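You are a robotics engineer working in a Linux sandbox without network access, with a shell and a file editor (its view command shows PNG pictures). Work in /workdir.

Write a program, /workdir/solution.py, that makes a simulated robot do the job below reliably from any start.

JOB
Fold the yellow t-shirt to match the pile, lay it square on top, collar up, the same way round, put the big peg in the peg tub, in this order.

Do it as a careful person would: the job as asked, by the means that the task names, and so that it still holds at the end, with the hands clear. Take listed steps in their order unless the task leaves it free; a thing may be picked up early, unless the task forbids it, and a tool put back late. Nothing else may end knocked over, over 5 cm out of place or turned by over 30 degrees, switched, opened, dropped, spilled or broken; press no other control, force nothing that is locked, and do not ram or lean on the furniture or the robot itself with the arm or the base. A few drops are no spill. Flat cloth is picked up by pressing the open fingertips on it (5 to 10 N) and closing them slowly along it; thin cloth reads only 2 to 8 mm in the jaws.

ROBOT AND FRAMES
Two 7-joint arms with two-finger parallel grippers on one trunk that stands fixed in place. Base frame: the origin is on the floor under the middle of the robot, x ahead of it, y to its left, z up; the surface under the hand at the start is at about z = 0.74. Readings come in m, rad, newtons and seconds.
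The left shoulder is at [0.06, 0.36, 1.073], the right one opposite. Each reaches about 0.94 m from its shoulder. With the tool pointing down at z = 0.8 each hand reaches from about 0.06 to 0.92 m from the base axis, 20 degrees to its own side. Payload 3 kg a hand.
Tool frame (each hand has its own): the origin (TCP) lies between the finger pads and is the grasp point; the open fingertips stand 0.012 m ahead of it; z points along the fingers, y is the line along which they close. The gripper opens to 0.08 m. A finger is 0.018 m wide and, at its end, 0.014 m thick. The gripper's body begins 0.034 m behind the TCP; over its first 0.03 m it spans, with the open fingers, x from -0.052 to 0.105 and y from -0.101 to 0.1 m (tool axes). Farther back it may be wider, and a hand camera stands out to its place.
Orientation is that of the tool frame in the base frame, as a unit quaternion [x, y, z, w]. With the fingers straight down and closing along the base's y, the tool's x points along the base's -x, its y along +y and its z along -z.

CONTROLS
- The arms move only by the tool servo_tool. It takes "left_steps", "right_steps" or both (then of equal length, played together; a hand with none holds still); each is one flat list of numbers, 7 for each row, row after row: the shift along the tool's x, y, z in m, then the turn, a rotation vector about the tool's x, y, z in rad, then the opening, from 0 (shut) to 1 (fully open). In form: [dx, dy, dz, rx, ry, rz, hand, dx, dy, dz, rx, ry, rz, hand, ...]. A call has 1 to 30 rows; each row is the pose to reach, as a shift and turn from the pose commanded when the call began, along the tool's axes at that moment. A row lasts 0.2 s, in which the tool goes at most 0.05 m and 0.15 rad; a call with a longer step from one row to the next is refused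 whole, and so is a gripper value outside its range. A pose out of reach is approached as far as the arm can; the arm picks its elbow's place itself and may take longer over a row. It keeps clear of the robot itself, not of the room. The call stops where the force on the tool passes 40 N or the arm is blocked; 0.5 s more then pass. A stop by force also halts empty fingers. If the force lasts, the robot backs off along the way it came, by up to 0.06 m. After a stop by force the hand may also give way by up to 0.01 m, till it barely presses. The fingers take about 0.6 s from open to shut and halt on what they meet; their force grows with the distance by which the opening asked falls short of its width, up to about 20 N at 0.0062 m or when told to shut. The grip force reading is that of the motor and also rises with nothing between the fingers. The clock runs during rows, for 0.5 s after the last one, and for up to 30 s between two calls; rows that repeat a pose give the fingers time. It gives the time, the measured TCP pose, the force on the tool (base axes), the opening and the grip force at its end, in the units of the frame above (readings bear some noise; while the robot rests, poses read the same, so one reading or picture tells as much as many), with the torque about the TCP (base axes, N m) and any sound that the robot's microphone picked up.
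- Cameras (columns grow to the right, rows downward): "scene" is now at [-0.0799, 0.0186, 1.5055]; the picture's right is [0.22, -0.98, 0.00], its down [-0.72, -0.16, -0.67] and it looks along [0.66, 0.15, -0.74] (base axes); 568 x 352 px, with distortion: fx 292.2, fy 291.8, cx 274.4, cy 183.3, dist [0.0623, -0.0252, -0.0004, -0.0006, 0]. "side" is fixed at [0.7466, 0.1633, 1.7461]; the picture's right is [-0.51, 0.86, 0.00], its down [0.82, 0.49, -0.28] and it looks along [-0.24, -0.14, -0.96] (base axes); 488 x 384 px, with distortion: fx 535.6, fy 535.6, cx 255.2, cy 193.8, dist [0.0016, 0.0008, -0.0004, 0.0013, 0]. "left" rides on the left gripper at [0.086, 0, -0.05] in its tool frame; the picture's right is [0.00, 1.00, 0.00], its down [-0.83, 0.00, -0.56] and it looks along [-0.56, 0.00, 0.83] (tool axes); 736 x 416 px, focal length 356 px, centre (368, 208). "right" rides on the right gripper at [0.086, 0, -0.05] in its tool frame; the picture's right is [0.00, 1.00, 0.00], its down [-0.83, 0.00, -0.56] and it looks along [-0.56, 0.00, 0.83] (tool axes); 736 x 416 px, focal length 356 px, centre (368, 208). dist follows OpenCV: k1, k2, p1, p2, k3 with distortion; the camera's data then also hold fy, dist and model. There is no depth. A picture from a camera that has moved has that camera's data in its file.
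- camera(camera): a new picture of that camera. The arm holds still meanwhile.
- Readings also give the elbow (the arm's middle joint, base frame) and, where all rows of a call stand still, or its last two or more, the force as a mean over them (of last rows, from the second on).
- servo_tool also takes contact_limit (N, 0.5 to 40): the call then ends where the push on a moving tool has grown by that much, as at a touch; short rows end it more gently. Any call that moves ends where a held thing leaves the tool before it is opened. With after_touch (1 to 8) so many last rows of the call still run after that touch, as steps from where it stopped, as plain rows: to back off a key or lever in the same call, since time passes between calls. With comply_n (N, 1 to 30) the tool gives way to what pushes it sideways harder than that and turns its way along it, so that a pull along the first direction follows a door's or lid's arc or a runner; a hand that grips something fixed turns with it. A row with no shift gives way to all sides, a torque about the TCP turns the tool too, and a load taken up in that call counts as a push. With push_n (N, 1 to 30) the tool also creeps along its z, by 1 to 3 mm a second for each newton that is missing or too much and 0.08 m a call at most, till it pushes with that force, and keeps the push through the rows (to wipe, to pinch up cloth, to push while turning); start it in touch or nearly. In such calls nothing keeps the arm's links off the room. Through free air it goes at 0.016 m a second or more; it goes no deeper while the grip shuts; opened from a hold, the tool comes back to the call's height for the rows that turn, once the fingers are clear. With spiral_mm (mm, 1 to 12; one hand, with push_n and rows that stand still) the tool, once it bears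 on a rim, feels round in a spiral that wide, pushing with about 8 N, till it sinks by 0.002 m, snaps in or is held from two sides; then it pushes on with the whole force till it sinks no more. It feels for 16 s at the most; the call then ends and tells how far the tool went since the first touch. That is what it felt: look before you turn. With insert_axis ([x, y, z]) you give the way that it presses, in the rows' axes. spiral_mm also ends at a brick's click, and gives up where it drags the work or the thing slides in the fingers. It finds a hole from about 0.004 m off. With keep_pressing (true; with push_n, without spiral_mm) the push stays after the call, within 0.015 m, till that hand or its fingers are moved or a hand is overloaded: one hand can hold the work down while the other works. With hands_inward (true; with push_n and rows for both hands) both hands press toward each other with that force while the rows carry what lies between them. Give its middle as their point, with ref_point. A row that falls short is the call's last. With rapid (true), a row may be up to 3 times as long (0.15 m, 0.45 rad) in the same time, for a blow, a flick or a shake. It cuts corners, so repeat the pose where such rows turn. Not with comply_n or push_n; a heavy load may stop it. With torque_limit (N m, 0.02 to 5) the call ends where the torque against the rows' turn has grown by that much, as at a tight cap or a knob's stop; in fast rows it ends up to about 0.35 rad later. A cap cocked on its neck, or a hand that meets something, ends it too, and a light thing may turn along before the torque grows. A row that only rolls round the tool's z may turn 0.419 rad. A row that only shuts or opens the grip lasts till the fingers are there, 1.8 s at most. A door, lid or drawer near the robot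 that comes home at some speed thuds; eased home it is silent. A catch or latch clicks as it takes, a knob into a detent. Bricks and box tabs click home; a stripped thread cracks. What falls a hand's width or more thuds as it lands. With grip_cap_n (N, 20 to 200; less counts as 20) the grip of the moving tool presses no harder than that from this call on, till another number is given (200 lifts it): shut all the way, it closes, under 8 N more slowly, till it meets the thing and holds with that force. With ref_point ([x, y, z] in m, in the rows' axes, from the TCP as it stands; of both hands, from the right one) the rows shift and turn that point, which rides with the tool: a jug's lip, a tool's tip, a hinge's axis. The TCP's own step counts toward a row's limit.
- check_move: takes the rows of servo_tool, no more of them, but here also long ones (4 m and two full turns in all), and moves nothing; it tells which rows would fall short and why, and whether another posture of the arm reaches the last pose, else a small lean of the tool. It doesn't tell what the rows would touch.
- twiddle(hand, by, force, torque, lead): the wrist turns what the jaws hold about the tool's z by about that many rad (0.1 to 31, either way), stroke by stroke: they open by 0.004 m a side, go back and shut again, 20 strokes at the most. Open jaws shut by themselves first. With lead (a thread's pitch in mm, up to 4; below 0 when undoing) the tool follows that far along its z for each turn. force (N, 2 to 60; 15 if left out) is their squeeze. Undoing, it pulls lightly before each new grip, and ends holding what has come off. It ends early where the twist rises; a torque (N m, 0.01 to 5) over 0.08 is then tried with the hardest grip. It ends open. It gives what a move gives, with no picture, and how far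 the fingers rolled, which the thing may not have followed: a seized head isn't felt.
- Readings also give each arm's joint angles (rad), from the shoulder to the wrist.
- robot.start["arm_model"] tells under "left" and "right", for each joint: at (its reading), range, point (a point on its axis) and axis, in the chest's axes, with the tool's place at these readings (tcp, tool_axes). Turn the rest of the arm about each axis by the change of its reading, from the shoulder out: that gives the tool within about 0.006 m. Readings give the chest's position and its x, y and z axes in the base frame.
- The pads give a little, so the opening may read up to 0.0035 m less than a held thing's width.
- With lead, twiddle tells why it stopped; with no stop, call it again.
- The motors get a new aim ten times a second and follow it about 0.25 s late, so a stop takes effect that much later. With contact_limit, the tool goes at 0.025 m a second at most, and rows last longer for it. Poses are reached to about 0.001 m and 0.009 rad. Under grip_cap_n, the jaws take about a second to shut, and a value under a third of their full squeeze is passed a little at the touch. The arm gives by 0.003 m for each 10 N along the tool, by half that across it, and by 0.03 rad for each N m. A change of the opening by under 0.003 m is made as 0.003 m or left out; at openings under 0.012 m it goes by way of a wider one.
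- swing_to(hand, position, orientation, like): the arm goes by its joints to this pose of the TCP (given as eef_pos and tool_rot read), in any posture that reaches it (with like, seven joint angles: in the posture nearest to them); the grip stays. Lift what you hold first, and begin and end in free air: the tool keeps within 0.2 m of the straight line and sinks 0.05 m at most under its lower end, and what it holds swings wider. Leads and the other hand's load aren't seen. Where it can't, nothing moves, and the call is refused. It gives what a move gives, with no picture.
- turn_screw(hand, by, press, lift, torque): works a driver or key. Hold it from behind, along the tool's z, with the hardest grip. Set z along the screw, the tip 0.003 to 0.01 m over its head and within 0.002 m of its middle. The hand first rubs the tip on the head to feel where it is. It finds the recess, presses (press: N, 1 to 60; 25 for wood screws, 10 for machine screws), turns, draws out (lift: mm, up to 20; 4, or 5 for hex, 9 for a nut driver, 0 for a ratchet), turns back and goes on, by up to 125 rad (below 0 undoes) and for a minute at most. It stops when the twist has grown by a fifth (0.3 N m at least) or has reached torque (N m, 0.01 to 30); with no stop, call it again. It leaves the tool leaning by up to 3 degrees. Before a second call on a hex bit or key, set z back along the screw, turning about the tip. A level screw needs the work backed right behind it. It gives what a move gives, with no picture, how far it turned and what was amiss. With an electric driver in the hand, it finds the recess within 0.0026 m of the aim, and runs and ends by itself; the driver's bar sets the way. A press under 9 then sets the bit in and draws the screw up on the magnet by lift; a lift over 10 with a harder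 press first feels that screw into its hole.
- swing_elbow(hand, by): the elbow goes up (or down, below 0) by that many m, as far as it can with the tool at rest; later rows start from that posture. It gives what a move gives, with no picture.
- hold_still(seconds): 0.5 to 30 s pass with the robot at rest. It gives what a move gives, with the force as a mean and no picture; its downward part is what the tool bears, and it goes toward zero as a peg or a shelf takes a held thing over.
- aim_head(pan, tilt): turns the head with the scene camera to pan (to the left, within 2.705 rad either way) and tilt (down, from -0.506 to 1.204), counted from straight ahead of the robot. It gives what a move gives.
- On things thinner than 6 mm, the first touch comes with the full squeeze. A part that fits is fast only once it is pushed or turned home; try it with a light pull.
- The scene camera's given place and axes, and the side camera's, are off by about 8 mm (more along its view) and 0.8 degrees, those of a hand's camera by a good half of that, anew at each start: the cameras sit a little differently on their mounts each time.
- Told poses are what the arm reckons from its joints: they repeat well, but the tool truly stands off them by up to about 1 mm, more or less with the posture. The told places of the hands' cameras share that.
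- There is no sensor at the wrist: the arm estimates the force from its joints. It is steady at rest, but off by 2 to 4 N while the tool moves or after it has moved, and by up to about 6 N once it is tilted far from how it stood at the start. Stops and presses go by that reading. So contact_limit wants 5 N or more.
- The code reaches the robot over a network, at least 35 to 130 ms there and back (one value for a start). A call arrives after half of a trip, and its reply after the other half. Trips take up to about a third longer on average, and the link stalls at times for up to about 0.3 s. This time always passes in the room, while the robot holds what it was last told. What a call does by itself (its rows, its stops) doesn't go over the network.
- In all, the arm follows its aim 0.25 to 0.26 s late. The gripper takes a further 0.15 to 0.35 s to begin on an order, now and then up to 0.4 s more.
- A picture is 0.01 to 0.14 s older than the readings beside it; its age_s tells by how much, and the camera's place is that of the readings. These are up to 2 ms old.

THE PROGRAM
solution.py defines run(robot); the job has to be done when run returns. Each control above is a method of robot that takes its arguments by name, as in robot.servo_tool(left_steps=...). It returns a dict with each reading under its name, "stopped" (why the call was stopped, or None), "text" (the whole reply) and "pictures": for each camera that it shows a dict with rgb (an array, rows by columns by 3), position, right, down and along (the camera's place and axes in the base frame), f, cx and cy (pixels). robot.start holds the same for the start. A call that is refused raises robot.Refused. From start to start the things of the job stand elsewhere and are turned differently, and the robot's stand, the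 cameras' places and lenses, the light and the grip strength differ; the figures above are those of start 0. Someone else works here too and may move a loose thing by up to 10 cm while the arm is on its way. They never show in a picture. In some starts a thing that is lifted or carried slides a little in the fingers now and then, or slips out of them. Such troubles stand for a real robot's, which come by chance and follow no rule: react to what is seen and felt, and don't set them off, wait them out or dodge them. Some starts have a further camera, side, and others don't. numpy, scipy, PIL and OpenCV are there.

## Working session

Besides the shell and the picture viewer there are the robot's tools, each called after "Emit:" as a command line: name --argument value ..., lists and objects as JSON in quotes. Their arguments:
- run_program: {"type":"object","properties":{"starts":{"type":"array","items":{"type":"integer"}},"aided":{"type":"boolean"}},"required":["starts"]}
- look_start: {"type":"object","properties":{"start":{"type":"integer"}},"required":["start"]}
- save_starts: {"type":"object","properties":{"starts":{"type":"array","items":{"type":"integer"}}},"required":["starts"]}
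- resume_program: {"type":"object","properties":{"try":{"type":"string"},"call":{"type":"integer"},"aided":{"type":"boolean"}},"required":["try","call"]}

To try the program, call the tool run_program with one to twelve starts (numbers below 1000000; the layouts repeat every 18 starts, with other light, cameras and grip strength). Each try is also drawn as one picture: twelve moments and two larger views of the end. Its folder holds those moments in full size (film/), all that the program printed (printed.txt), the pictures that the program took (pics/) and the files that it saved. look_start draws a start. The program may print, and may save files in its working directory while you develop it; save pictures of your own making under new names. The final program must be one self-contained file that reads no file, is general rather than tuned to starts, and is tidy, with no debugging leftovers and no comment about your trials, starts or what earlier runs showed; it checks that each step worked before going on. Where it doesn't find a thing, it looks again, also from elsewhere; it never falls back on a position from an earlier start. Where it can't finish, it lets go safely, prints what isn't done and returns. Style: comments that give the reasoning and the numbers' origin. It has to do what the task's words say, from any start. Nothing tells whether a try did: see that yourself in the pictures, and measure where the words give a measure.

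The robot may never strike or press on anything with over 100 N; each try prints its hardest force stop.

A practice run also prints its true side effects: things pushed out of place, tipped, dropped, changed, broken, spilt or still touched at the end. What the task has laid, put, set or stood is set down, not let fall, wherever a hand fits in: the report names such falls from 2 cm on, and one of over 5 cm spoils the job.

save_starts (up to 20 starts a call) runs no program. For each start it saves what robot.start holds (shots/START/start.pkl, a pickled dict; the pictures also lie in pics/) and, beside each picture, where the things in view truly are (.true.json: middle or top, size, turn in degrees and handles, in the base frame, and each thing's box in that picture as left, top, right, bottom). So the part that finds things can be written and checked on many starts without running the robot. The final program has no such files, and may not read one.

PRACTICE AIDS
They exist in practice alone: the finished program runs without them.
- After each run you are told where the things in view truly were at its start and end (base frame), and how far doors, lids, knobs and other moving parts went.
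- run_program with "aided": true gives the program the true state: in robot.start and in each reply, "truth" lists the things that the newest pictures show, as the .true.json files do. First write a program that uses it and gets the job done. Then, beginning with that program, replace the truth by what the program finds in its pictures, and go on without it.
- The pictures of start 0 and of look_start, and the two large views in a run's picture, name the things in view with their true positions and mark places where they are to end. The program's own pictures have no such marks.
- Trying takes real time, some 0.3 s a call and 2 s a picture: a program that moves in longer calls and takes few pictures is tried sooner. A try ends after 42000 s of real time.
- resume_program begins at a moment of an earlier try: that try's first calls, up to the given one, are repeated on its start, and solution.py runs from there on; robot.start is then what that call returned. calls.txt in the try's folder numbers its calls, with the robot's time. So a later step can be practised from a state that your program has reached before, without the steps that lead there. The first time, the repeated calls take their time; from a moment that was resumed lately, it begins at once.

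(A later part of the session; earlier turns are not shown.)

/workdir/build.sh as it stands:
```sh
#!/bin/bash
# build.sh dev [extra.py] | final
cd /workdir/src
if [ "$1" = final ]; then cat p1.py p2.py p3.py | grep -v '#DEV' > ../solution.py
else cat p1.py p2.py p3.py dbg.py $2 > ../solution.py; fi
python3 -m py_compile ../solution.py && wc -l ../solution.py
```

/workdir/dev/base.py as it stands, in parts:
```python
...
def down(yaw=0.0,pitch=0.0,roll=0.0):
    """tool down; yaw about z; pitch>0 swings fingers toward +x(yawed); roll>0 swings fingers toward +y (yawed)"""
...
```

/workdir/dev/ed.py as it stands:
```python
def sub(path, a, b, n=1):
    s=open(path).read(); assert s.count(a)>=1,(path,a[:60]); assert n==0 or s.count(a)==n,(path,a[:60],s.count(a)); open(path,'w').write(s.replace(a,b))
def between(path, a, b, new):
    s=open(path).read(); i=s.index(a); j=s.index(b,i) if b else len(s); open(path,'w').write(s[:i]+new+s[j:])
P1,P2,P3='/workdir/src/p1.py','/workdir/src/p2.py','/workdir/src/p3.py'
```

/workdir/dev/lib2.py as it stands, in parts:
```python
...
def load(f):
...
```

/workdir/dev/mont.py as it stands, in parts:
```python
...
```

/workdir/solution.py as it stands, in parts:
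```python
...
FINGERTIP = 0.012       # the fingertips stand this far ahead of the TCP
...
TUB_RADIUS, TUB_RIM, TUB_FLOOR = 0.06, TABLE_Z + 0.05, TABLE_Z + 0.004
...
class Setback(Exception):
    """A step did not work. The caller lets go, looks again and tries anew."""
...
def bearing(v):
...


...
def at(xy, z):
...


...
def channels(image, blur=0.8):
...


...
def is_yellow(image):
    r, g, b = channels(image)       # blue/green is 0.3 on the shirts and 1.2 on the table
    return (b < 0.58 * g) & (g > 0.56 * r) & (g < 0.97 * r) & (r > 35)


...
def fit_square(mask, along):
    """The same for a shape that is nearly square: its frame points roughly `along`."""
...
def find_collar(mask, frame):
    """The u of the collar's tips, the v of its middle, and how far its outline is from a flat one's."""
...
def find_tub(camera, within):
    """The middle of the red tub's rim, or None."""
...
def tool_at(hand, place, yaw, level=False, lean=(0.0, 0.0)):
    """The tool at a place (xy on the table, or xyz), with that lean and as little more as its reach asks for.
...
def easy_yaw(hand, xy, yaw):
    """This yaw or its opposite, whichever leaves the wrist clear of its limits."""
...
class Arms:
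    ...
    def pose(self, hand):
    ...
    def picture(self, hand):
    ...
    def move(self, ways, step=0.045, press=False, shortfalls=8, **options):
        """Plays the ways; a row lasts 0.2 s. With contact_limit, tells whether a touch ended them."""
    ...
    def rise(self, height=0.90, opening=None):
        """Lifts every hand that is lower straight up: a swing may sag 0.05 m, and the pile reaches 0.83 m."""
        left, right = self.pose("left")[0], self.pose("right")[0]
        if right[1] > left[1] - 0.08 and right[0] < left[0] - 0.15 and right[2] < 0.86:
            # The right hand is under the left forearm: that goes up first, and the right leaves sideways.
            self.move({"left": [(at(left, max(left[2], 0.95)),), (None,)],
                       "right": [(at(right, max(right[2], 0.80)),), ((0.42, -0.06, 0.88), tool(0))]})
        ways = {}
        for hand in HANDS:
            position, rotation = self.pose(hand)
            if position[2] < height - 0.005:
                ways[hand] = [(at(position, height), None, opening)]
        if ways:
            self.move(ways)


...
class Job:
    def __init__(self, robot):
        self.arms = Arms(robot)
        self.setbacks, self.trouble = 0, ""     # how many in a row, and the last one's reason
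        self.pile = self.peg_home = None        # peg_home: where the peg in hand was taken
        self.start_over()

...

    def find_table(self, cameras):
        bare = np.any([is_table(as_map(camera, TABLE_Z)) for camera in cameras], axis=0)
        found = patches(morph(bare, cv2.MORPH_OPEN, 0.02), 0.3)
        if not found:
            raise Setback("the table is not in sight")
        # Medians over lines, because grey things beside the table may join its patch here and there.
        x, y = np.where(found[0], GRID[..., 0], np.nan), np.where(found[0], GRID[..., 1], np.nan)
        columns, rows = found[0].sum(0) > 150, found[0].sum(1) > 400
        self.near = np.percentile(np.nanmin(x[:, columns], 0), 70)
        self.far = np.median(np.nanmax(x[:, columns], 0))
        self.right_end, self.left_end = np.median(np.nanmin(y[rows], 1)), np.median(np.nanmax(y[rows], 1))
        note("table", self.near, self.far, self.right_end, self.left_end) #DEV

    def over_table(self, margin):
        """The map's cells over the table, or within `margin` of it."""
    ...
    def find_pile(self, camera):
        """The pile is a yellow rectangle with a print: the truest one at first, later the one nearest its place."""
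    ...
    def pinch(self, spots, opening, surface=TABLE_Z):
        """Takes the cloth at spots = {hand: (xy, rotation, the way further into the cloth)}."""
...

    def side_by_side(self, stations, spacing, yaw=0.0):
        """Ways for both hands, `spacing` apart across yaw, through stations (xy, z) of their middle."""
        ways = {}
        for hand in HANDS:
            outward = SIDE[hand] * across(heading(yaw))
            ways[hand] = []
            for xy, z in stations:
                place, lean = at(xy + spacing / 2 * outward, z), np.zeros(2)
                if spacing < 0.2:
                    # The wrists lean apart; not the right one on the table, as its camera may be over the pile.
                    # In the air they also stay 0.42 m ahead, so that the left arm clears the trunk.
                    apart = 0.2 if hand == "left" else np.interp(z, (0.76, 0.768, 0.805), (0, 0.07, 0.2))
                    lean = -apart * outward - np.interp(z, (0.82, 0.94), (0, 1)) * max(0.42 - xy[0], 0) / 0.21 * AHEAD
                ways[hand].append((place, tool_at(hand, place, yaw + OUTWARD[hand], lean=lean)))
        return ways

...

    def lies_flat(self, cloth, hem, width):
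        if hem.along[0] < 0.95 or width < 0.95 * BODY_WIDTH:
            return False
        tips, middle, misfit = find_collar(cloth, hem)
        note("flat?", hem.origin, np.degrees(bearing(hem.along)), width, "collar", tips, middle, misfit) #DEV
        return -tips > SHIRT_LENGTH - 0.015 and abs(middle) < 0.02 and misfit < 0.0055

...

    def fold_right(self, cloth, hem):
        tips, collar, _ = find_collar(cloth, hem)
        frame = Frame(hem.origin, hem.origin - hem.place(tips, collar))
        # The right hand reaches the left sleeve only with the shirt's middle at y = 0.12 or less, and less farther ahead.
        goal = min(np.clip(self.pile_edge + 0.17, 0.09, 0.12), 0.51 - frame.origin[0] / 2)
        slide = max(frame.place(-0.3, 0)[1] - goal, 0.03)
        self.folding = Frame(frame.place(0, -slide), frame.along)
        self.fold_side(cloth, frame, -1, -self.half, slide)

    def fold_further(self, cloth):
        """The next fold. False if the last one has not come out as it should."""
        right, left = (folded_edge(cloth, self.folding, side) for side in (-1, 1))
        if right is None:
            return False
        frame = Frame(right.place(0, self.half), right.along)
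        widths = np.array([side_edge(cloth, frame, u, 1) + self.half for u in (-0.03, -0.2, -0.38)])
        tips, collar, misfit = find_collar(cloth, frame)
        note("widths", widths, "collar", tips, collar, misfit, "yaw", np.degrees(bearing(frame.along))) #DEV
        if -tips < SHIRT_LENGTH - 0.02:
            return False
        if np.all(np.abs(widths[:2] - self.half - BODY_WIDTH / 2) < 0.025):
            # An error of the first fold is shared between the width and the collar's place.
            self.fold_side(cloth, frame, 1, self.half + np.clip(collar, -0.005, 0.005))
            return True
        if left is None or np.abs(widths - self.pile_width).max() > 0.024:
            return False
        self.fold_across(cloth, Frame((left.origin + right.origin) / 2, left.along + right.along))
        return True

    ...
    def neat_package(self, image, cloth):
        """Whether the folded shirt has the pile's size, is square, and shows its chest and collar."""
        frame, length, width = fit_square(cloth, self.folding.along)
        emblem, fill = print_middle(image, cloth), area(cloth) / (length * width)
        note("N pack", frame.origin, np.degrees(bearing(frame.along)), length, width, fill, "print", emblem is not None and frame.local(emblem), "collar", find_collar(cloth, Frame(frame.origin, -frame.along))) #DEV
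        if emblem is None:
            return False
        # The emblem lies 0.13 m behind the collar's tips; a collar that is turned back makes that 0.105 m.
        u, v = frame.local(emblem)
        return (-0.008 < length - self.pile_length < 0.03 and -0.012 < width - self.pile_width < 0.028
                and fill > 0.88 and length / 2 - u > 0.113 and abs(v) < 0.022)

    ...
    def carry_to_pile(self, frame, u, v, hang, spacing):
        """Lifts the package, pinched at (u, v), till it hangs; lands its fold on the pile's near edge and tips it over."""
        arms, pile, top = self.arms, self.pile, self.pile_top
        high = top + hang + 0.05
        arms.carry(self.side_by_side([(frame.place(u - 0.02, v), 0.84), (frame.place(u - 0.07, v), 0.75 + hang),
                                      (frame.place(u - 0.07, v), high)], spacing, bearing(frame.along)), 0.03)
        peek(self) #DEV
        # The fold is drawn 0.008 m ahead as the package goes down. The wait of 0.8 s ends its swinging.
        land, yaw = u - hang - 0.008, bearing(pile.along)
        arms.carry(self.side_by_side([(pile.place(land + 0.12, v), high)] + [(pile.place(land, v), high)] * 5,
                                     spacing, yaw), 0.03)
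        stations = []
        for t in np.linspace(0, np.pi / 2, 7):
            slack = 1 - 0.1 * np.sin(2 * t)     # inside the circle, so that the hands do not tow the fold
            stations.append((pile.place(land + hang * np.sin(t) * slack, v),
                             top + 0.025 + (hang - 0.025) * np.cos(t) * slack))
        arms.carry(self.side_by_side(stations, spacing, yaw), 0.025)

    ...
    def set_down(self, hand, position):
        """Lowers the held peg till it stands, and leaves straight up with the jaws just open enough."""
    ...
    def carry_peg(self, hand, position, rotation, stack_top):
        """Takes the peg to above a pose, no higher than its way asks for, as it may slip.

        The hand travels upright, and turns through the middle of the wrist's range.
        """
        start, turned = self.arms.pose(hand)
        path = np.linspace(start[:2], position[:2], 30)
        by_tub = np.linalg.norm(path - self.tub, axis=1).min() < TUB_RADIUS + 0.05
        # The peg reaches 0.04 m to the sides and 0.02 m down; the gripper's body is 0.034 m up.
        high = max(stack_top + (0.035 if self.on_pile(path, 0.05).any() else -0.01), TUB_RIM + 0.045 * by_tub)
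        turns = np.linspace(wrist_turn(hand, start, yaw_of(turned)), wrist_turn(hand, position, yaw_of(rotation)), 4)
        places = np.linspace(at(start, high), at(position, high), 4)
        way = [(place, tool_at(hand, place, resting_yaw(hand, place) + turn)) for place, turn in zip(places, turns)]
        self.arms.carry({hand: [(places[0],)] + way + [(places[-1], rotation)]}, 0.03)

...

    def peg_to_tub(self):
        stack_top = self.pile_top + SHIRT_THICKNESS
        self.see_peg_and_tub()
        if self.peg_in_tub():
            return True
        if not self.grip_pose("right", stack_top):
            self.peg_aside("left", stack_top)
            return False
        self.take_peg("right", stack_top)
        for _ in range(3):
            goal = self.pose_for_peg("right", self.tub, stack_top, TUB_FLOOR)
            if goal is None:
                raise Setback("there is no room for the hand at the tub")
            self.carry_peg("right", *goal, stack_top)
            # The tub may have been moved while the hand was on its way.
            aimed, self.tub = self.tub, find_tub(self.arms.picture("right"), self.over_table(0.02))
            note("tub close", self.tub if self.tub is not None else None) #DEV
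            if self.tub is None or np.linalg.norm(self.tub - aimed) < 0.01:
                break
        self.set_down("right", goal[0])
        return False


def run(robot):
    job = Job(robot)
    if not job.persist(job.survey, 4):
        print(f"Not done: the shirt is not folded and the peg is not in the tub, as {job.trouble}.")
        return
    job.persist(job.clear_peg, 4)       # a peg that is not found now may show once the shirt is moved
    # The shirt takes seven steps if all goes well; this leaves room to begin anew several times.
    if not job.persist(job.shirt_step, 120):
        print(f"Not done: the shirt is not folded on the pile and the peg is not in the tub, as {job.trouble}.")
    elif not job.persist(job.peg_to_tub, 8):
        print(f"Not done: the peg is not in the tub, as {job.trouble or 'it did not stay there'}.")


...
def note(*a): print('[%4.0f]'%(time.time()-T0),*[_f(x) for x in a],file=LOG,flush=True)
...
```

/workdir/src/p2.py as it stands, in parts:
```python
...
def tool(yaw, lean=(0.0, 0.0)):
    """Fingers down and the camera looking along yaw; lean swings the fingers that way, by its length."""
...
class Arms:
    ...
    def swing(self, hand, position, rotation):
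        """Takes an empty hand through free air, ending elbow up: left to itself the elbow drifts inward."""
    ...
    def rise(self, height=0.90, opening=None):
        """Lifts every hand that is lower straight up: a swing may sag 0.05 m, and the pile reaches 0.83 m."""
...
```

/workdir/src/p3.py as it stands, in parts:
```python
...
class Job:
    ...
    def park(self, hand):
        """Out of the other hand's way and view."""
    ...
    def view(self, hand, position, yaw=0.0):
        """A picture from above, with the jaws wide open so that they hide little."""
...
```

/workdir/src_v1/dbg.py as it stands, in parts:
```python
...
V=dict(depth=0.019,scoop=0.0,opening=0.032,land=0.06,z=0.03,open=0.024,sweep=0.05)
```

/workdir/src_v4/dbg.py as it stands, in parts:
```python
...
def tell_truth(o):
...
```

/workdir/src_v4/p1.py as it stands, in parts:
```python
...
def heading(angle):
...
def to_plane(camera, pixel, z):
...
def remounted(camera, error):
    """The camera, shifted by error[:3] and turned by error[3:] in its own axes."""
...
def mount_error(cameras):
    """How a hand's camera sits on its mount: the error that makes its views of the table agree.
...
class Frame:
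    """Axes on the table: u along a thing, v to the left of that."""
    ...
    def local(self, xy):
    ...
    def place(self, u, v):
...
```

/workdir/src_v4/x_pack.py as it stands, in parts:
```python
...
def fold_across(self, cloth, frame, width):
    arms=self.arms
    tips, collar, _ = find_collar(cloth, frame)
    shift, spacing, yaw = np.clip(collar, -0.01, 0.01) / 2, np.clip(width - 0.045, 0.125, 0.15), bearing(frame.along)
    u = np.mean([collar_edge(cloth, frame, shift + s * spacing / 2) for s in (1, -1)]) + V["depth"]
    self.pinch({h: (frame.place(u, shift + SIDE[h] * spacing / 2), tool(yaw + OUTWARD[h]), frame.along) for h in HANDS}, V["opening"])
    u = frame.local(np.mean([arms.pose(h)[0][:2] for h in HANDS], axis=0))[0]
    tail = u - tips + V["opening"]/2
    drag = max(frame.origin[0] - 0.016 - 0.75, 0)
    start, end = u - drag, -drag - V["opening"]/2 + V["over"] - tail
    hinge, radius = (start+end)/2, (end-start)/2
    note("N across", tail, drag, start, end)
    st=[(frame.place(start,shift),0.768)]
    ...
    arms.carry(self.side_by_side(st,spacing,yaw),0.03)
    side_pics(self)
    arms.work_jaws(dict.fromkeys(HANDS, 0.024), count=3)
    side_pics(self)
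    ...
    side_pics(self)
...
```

```bash
cd /workdir; ./build.sh final; python3 -m pyflakes solution.py 2>&1 | head; awk 'length>120{print FILENAME":"FNR": "length}' solution.py; grep -n -i -E 'note\(|peek|checkpoint|tell_|truth|open\(|pickle|DEV' solution.py; python3 - <<'E'
import ast,re
src=open('/workdir/solution.py').read()
t=ast.parse(src)
names=[n.name for n in ast.walk(t) if isinstance(n,(ast.FunctionDef,ast.ClassDef))]
for n in t.body:
    if isinstance(n,ast.Assign):
        for x in ast.walk(n.targets[0]):
            if isinstance(x,ast.Name): names.append(x.id)
for n in names:
    if len(re.findall(r'\b'+n+r'\b',src))<2: print('unused',n)
for f in ast.walk(t):
    if isinstance(f,ast.FunctionDef):
        st={x.id for x in ast.walk(f) if isinstance(x,ast.Name) and isinstance(x.ctx,ast.Store)}|{a.arg for a in f.args.args}
        ld={x.id for x in ast.walk(f) if isinstance(x,ast.Name) and isinstance(x.ctx,ast.Load)}
        u=st-ld-{'_'}
        if u: print(f.name,u)
attrs=set(re.findall(r'self\.(\w+)',src))
for a in attrs:
    if len(re.findall(r'\.'+a+r'\b',src))<2 and a not in names: print('attr',a)
E
```

```text
1334 ../solution.py
python3.13: No module named pyflakes
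solution.py:350: 121
solution.py:688: 121
solution.py:756: 127
solution.py:760: 123
solution.py:855: 121
solution.py:998: 122
solution.py:1027: 122
solution.py:1121: 123
unused run
find_print {'r'}
rise {'rotation'}
side_by_side {'self'}
lies_flat {'self'}
fold_further {'misfit'}
stack {'width'}
```

```bash
cd /workdir; grep -h "tub close" runs/03*/log.txt | awk '{print ($0 ~ /None/)}' | sort | uniq -c; grep -h "SETBACK" runs/03[5-9]*/log.txt | sed 's/^\[ *[0-9]*\] //' | cut -c1-110 | sed 's/[0-9.]\+/N/g' | sort | uniq -c | sort -rn | head -20; for n in 350 688 756 760 855 998 1027 1121; do sed -n ${n}p solution.py; done
```

```text
     50 0
     20 SETBACK cap
      3 SETBACK Setback('a move was stopped: stopped in row N (left hand): the force on the tool passed its limit at N
      1 SETBACK Setback('a move was stopped: stopped in row N (right hand): the held thing left the tool; the commande
      1 SETBACK Setback('a move was stopped: stopped in row N (right hand): the force on the tool passed its limit at 
        fit = least_squares(lambda c: np.linalg.norm(edge - c, axis=1) - TUB_RADIUS, start, loss="cauchy", f_scale=0.002)
        _, self.pile, self.pile_length, self.pile_width, self.pile_print, self.pile_edge = min(found, key=lambda f: f[0])
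                arms.move({h: [(at(arms.pose(h)[0], surface + 0.035),), (at(xy, surface + 0.035),)] for h, xy in todo.items()})
            heights = {h: surface + max(FINGERTIP + 0.001, -spots[h][1].apply(fingers)[:, 2].min() - 0.0005) for h in todo}
        self.pinch({"left": (spot, tool_at("left", spot, easy_yaw("left", spot, bearing(inward)), True), inward)}, 0.024)
        # The right hand reaches the left sleeve only with the shirt's middle at y = 0.12 or less, and less farther ahead.
        # The cloth that hangs from the hands hides the table in one view or the other, and all but the hem's last 0.03 m.
        """Lifts the package, pinched at (u, v), till it hangs; lands its fold on the pile's near edge and tips it over."""
```

```bash
cd /workdir; python3 - <<'E'
exec(open('/workdir/dev/ed.py').read())
sub(P1,'''        fit = least_squares(lambda c: np.linalg.norm(edge - c, axis=1) - TUB_RADIUS, start, loss="cauchy", f_scale=0.002)
''','''        fit = least_squares(lambda middle: np.linalg.norm(edge - middle, axis=1) - TUB_RADIUS, start,
                            loss="cauchy", f_scale=0.002)
''')
sub(P1,'''    r, g, b = channels(image)
    inside = morph''','''    _, g, b = channels(image)
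    inside = morph''')
sub(P2,'''            position, rotation = self.pose(hand)
            if position[2] < height''','''            position = self.pose(hand)[0]
            if position[2] < height''')
sub(P3,'''        _, self.pile, self.pile_length, self.pile_width, self.pile_print, self.pile_edge = min(found, key=lambda f: f[0])
''','''        best = min(found, key=lambda entry: entry[0])
        self.pile, self.pile_length, self.pile_width, self.pile_print, self.pile_edge = best[1:]
''')
sub(P3,'''                arms.move({h: [(at(arms.pose(h)[0], surface + 0.035),), (at(xy, surface + 0.035),)] for h, xy in todo.items()})
''','''                arms.move({h: [(at(arms.pose(h)[0], surface + 0.035),), (at(xy, surface + 0.035),)]
                           for h, xy in todo.items()})
''')
sub(P3,'''            heights = {h: surface + max(FINGERTIP + 0.001, -spots[h][1].apply(fingers)[:, 2].min() - 0.0005) for h in todo}
''','''            heights = {h: surface + max(FINGERTIP + 0.001, -spots[h][1].apply(fingers)[:, 2].min() - 0.0005)
                       for h in todo}
''')
sub(P3,'''        self.pinch({"left": (spot, tool_at("left", spot, easy_yaw("left", spot, bearing(inward)), True), inward)}, 0.024)
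''','''        rotation = tool_at("left", spot, easy_yaw("left", spot, bearing(inward)), True)
        self.pinch({"left": (spot, rotation, inward)}, 0.024)
''')
sub(P3,'''        # The right hand reaches the left sleeve only with the shirt's middle at y = 0.12 or less, and less farther ahead.
''','''        # The right hand reaches the left sleeve only with the shirt's middle at y = 0.12 or less,
        # and the farther ahead the shirt lies, the less that is.
''')
sub(P3,'''        # The cloth that hangs from the hands hides the table in one view or the other, and all but the hem's last 0.03 m.
''','''        # The cloth that hangs from the hands hides the table in one view or the other,
        # and all of the lower half but the hem's last 0.03 m.
''')
sub(P3,'''"""Lifts the package, pinched at (u, v), till it hangs; lands its fold on the pile's near edge and tips it over."""''',
'''"""Lifts the package, pinched at (u, v), till it hangs; lands its fold on the pile and tips it over."""''')
sub(P3,'''        # The fold is drawn 0.008 m ahead as the package goes down. The wait of 0.8 s ends its swinging.
''','''        # The fold is to end on the pile's near edge, and is drawn 0.008 m ahead as the package goes down.
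        # The wait of 0.8 s ends its swinging.
''')
sub(P3,'''        tips, collar, misfit = find_collar(cloth, frame)
        note("widths", widths, "collar", tips, collar, misfit, "yaw"''','''        tips, collar, _ = find_collar(cloth, frame)
        note("widths", widths, "collar", tips, collar, _, "yaw"''')
sub(P3,'''        frame, length, width = fit_square(cloth, self.folding.along)
        self.find_pile(''','''        frame, length, _ = fit_square(cloth, self.folding.along)
        self.find_pile(''')
sub(P3,'''    def side_by_side(self, stations, spacing, yaw=0.0):''','''    @staticmethod
    def side_by_side(stations, spacing, yaw=0.0):''')
sub(P3,'''    def lies_flat(self, cloth, hem, width):
''','''    @staticmethod
    def lies_flat(cloth, hem, width):
        """Whether the shirt has its full width and length, the hem ahead and both shoulders spread."""
''')
between(P3,'''            # The tub may have been moved while the hand was on its way.''','''

def run(robot):''','''            # The tub may have been moved while the hand was on its way. If it does not show from here,
            # it is sought from above once more; after that the feeling descent has to do.
            seen = find_tub(self.arms.picture("right"), self.over_table(0.02))
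            note("tub close", seen) #DEV
            if seen is None and not self.setbacks:
                raise Setback("the tub is no longer where it was")
            if seen is None or np.linalg.norm(seen - self.tub) < 0.01:
                self.set_down("right", goal[0])
                return False
            self.tub = seen
        raise Setback("the tub does not stand still")
''')
sub(P3,'''    def peg_to_tub(self):
''','''    def peg_to_tub(self):
        """Looks at the peg and takes it one step further. True once it is seen in the tub."""
''')
sub(P3,'''Takes the peg to above a pose, no higher than its way asks for, as it may slip.''','''Takes the peg to above a pose, as high as the pile and the tub on its way ask for.''')
sub(P3,'''    def fold_right(self, cloth, hem):
''','''    def fold_right(self, cloth, hem):
        """The first fold, made parallel to the line from the collar to the middle of the hem."""
''')
sub(P3,'''    def find_table(self, cameras):
''','''    def find_table(self, cameras):
        """The table's four edges, which keep yellow, red or green things elsewhere in the room out of the search."""
''')
sub(P3,'''        self.pile = self.peg_home = None        # peg_home: where the peg in hand was taken
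''','''        self.pile = self.peg = self.tub = None
        self.peg_home = None                    # the pose in which the peg in hand was taken
''')
E
./build.sh final; awk 'length>120{print FILENAME":"FNR": "length}' solution.py; tail -45 solution.py; cp -r src src_v5
```

```text
1353 ../solution.py
        self.see_peg_and_tub()
        in_lane = self.peg.origin[1] + PEG_LENGTH / 2 * abs(self.peg.along[1]) > -0.03
        if self.peg_in_tub() or not in_lane and self.grip_pose("right", self.pile_top + SHIRT_THICKNESS):
            return True
        self.peg_aside("right" if self.grip_pose("right", self.pile_top) else "left", self.pile_top)
        return False

    def peg_to_tub(self):
        """Looks at the peg and takes it one step further. True once it is seen in the tub."""
        stack_top = self.pile_top + SHIRT_THICKNESS
        self.see_peg_and_tub()
        if self.peg_in_tub():
            return True
        if not self.grip_pose("right", stack_top):
            self.peg_aside("left", stack_top)
            return False
        self.take_peg("right", stack_top)
        for _ in range(3):
            goal = self.pose_for_peg("right", self.tub, stack_top, TUB_FLOOR)
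            if goal is None:
                raise Setback("there is no room for the hand at the tub")
            self.carry_peg("right", *goal, stack_top)
            # The tub may have been moved while the hand was on its way. If it does not show from here,
            # it is sought from above once more; after that the feeling descent has to do.
            seen = find_tub(self.arms.picture("right"), self.over_table(0.02))
            if seen is None and not self.setbacks:
                raise Setback("the tub is no longer where it was")
            if seen is None or np.linalg.norm(seen - self.tub) < 0.01:
                self.set_down("right", goal[0])
                return False
            self.tub = seen
        raise Setback("the tub does not stand still")


def run(robot):
    job = Job(robot)
    if not job.persist(job.survey, 4):
        print(f"Not done: the shirt is not folded and the peg is not in the tub, as {job.trouble}.")
        return
    job.persist(job.clear_peg, 4)       # a peg that is not found now may show once the shirt is moved
    # The shirt takes seven steps if all goes well; this leaves room to begin anew several times.
    if not job.persist(job.shirt_step, 120):
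        print(f"Not done: the shirt is not folded on the pile and the peg is not in the tub, as {job.trouble}.")
    elif not job.persist(job.peg_to_tub, 8):
        print(f"Not done: the peg is not in the tub, as {job.trouble or 'it did not stay there'}.")
```

Emit:
run_program --starts '[1000,1001]' --aided false

```text
start 1000: the program ran to its end; ended at 657 s after 308 calls; force stops 0; side effects: none; picture: runs/040_start1000/film.png
truly, at the start (base frame, m): yellow t-shirt middle [0.501, 0.436, 0.762], its own corners (two of the hem, then the upper outer ends) [[0.452, 0.409, 0.743], [0.504, 0.442, 0.742], [0.538, 0.377, 0.741], [0.448, 0.547, 0.742]], the middle of its top edge [0.544, 0.474, 0.742], 22% lying open; big peg middle [0.619, -0.097, 0.748], turned -74.0 degrees; peg tub top [0.63, -0.22, 0.744], turned -90.0 degrees; folded yellow t-shirt middle [0.415, -0.152, 0.771], turned -91.0 degrees; peg tub middle [0.63, -0.22, 0.765], turned -90.0 degrees; folded yellow t-shirt middle [0.413, -0.161, 0.75], turned -93.0 degrees
truly, at the end (base frame, m): yellow t-shirt middle [0.405, -0.154, 0.795], its own corners (two of the hem, then the upper outer ends) [[0.482, -0.13, 0.805], [0.488, -0.204, 0.794], [0.432, -0.205, 0.791], [0.422, -0.126, 0.796]], the middle of its top edge [0.499, -0.154, 0.784], 27% lying open; big peg middle [0.631, -0.22, 0.752], turned 0.0 degrees; peg tub top [0.63, -0.22, 0.744], turned -90.0 degrees

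start 1001: the program ran to its end; ended at 655 s after 285 calls; force stops 0; side effects: none; picture: runs/040_start1001/film.png
truly, at the start (base frame, m): yellow t-shirt middle [0.56, 0.16, 0.762], its own corners (two of the hem, then the upper outer ends) [[0.521, 0.12, 0.743], [0.562, 0.167, 0.742], [0.613, 0.114, 0.741], [0.478, 0.252, 0.742]], the middle of its top edge [0.591, 0.209, 0.742], 22% lying open; big peg middle [0.563, -0.169, 0.748], turned -4.0 degrees; peg tub top [0.63, -0.47, 0.744], turned -90.0 degrees; folded yellow t-shirt middle [0.403, -0.406, 0.771], turned -88.0 degrees; folded yellow t-shirt middle [0.402, -0.414, 0.75], turned -90.0 degrees; peg tub middle [0.63, -0.47, 0.765], turned -90.0 degrees
truly, at the end (base frame, m): yellow t-shirt middle [0.392, -0.406, 0.796], its own corners (two of the hem, then the upper outer ends) [[0.476, -0.37, 0.796], [0.473, -0.429, 0.795], [0.409, -0.474, 0.799], [0.392, -0.343, 0.793]], the middle of its top edge [0.489, -0.399, 0.783], 26% lying open; big peg middle [0.632, -0.47, 0.752], turned 153.0 degrees; peg tub top [0.63, -0.47, 0.744], turned -90.0 degrees
```

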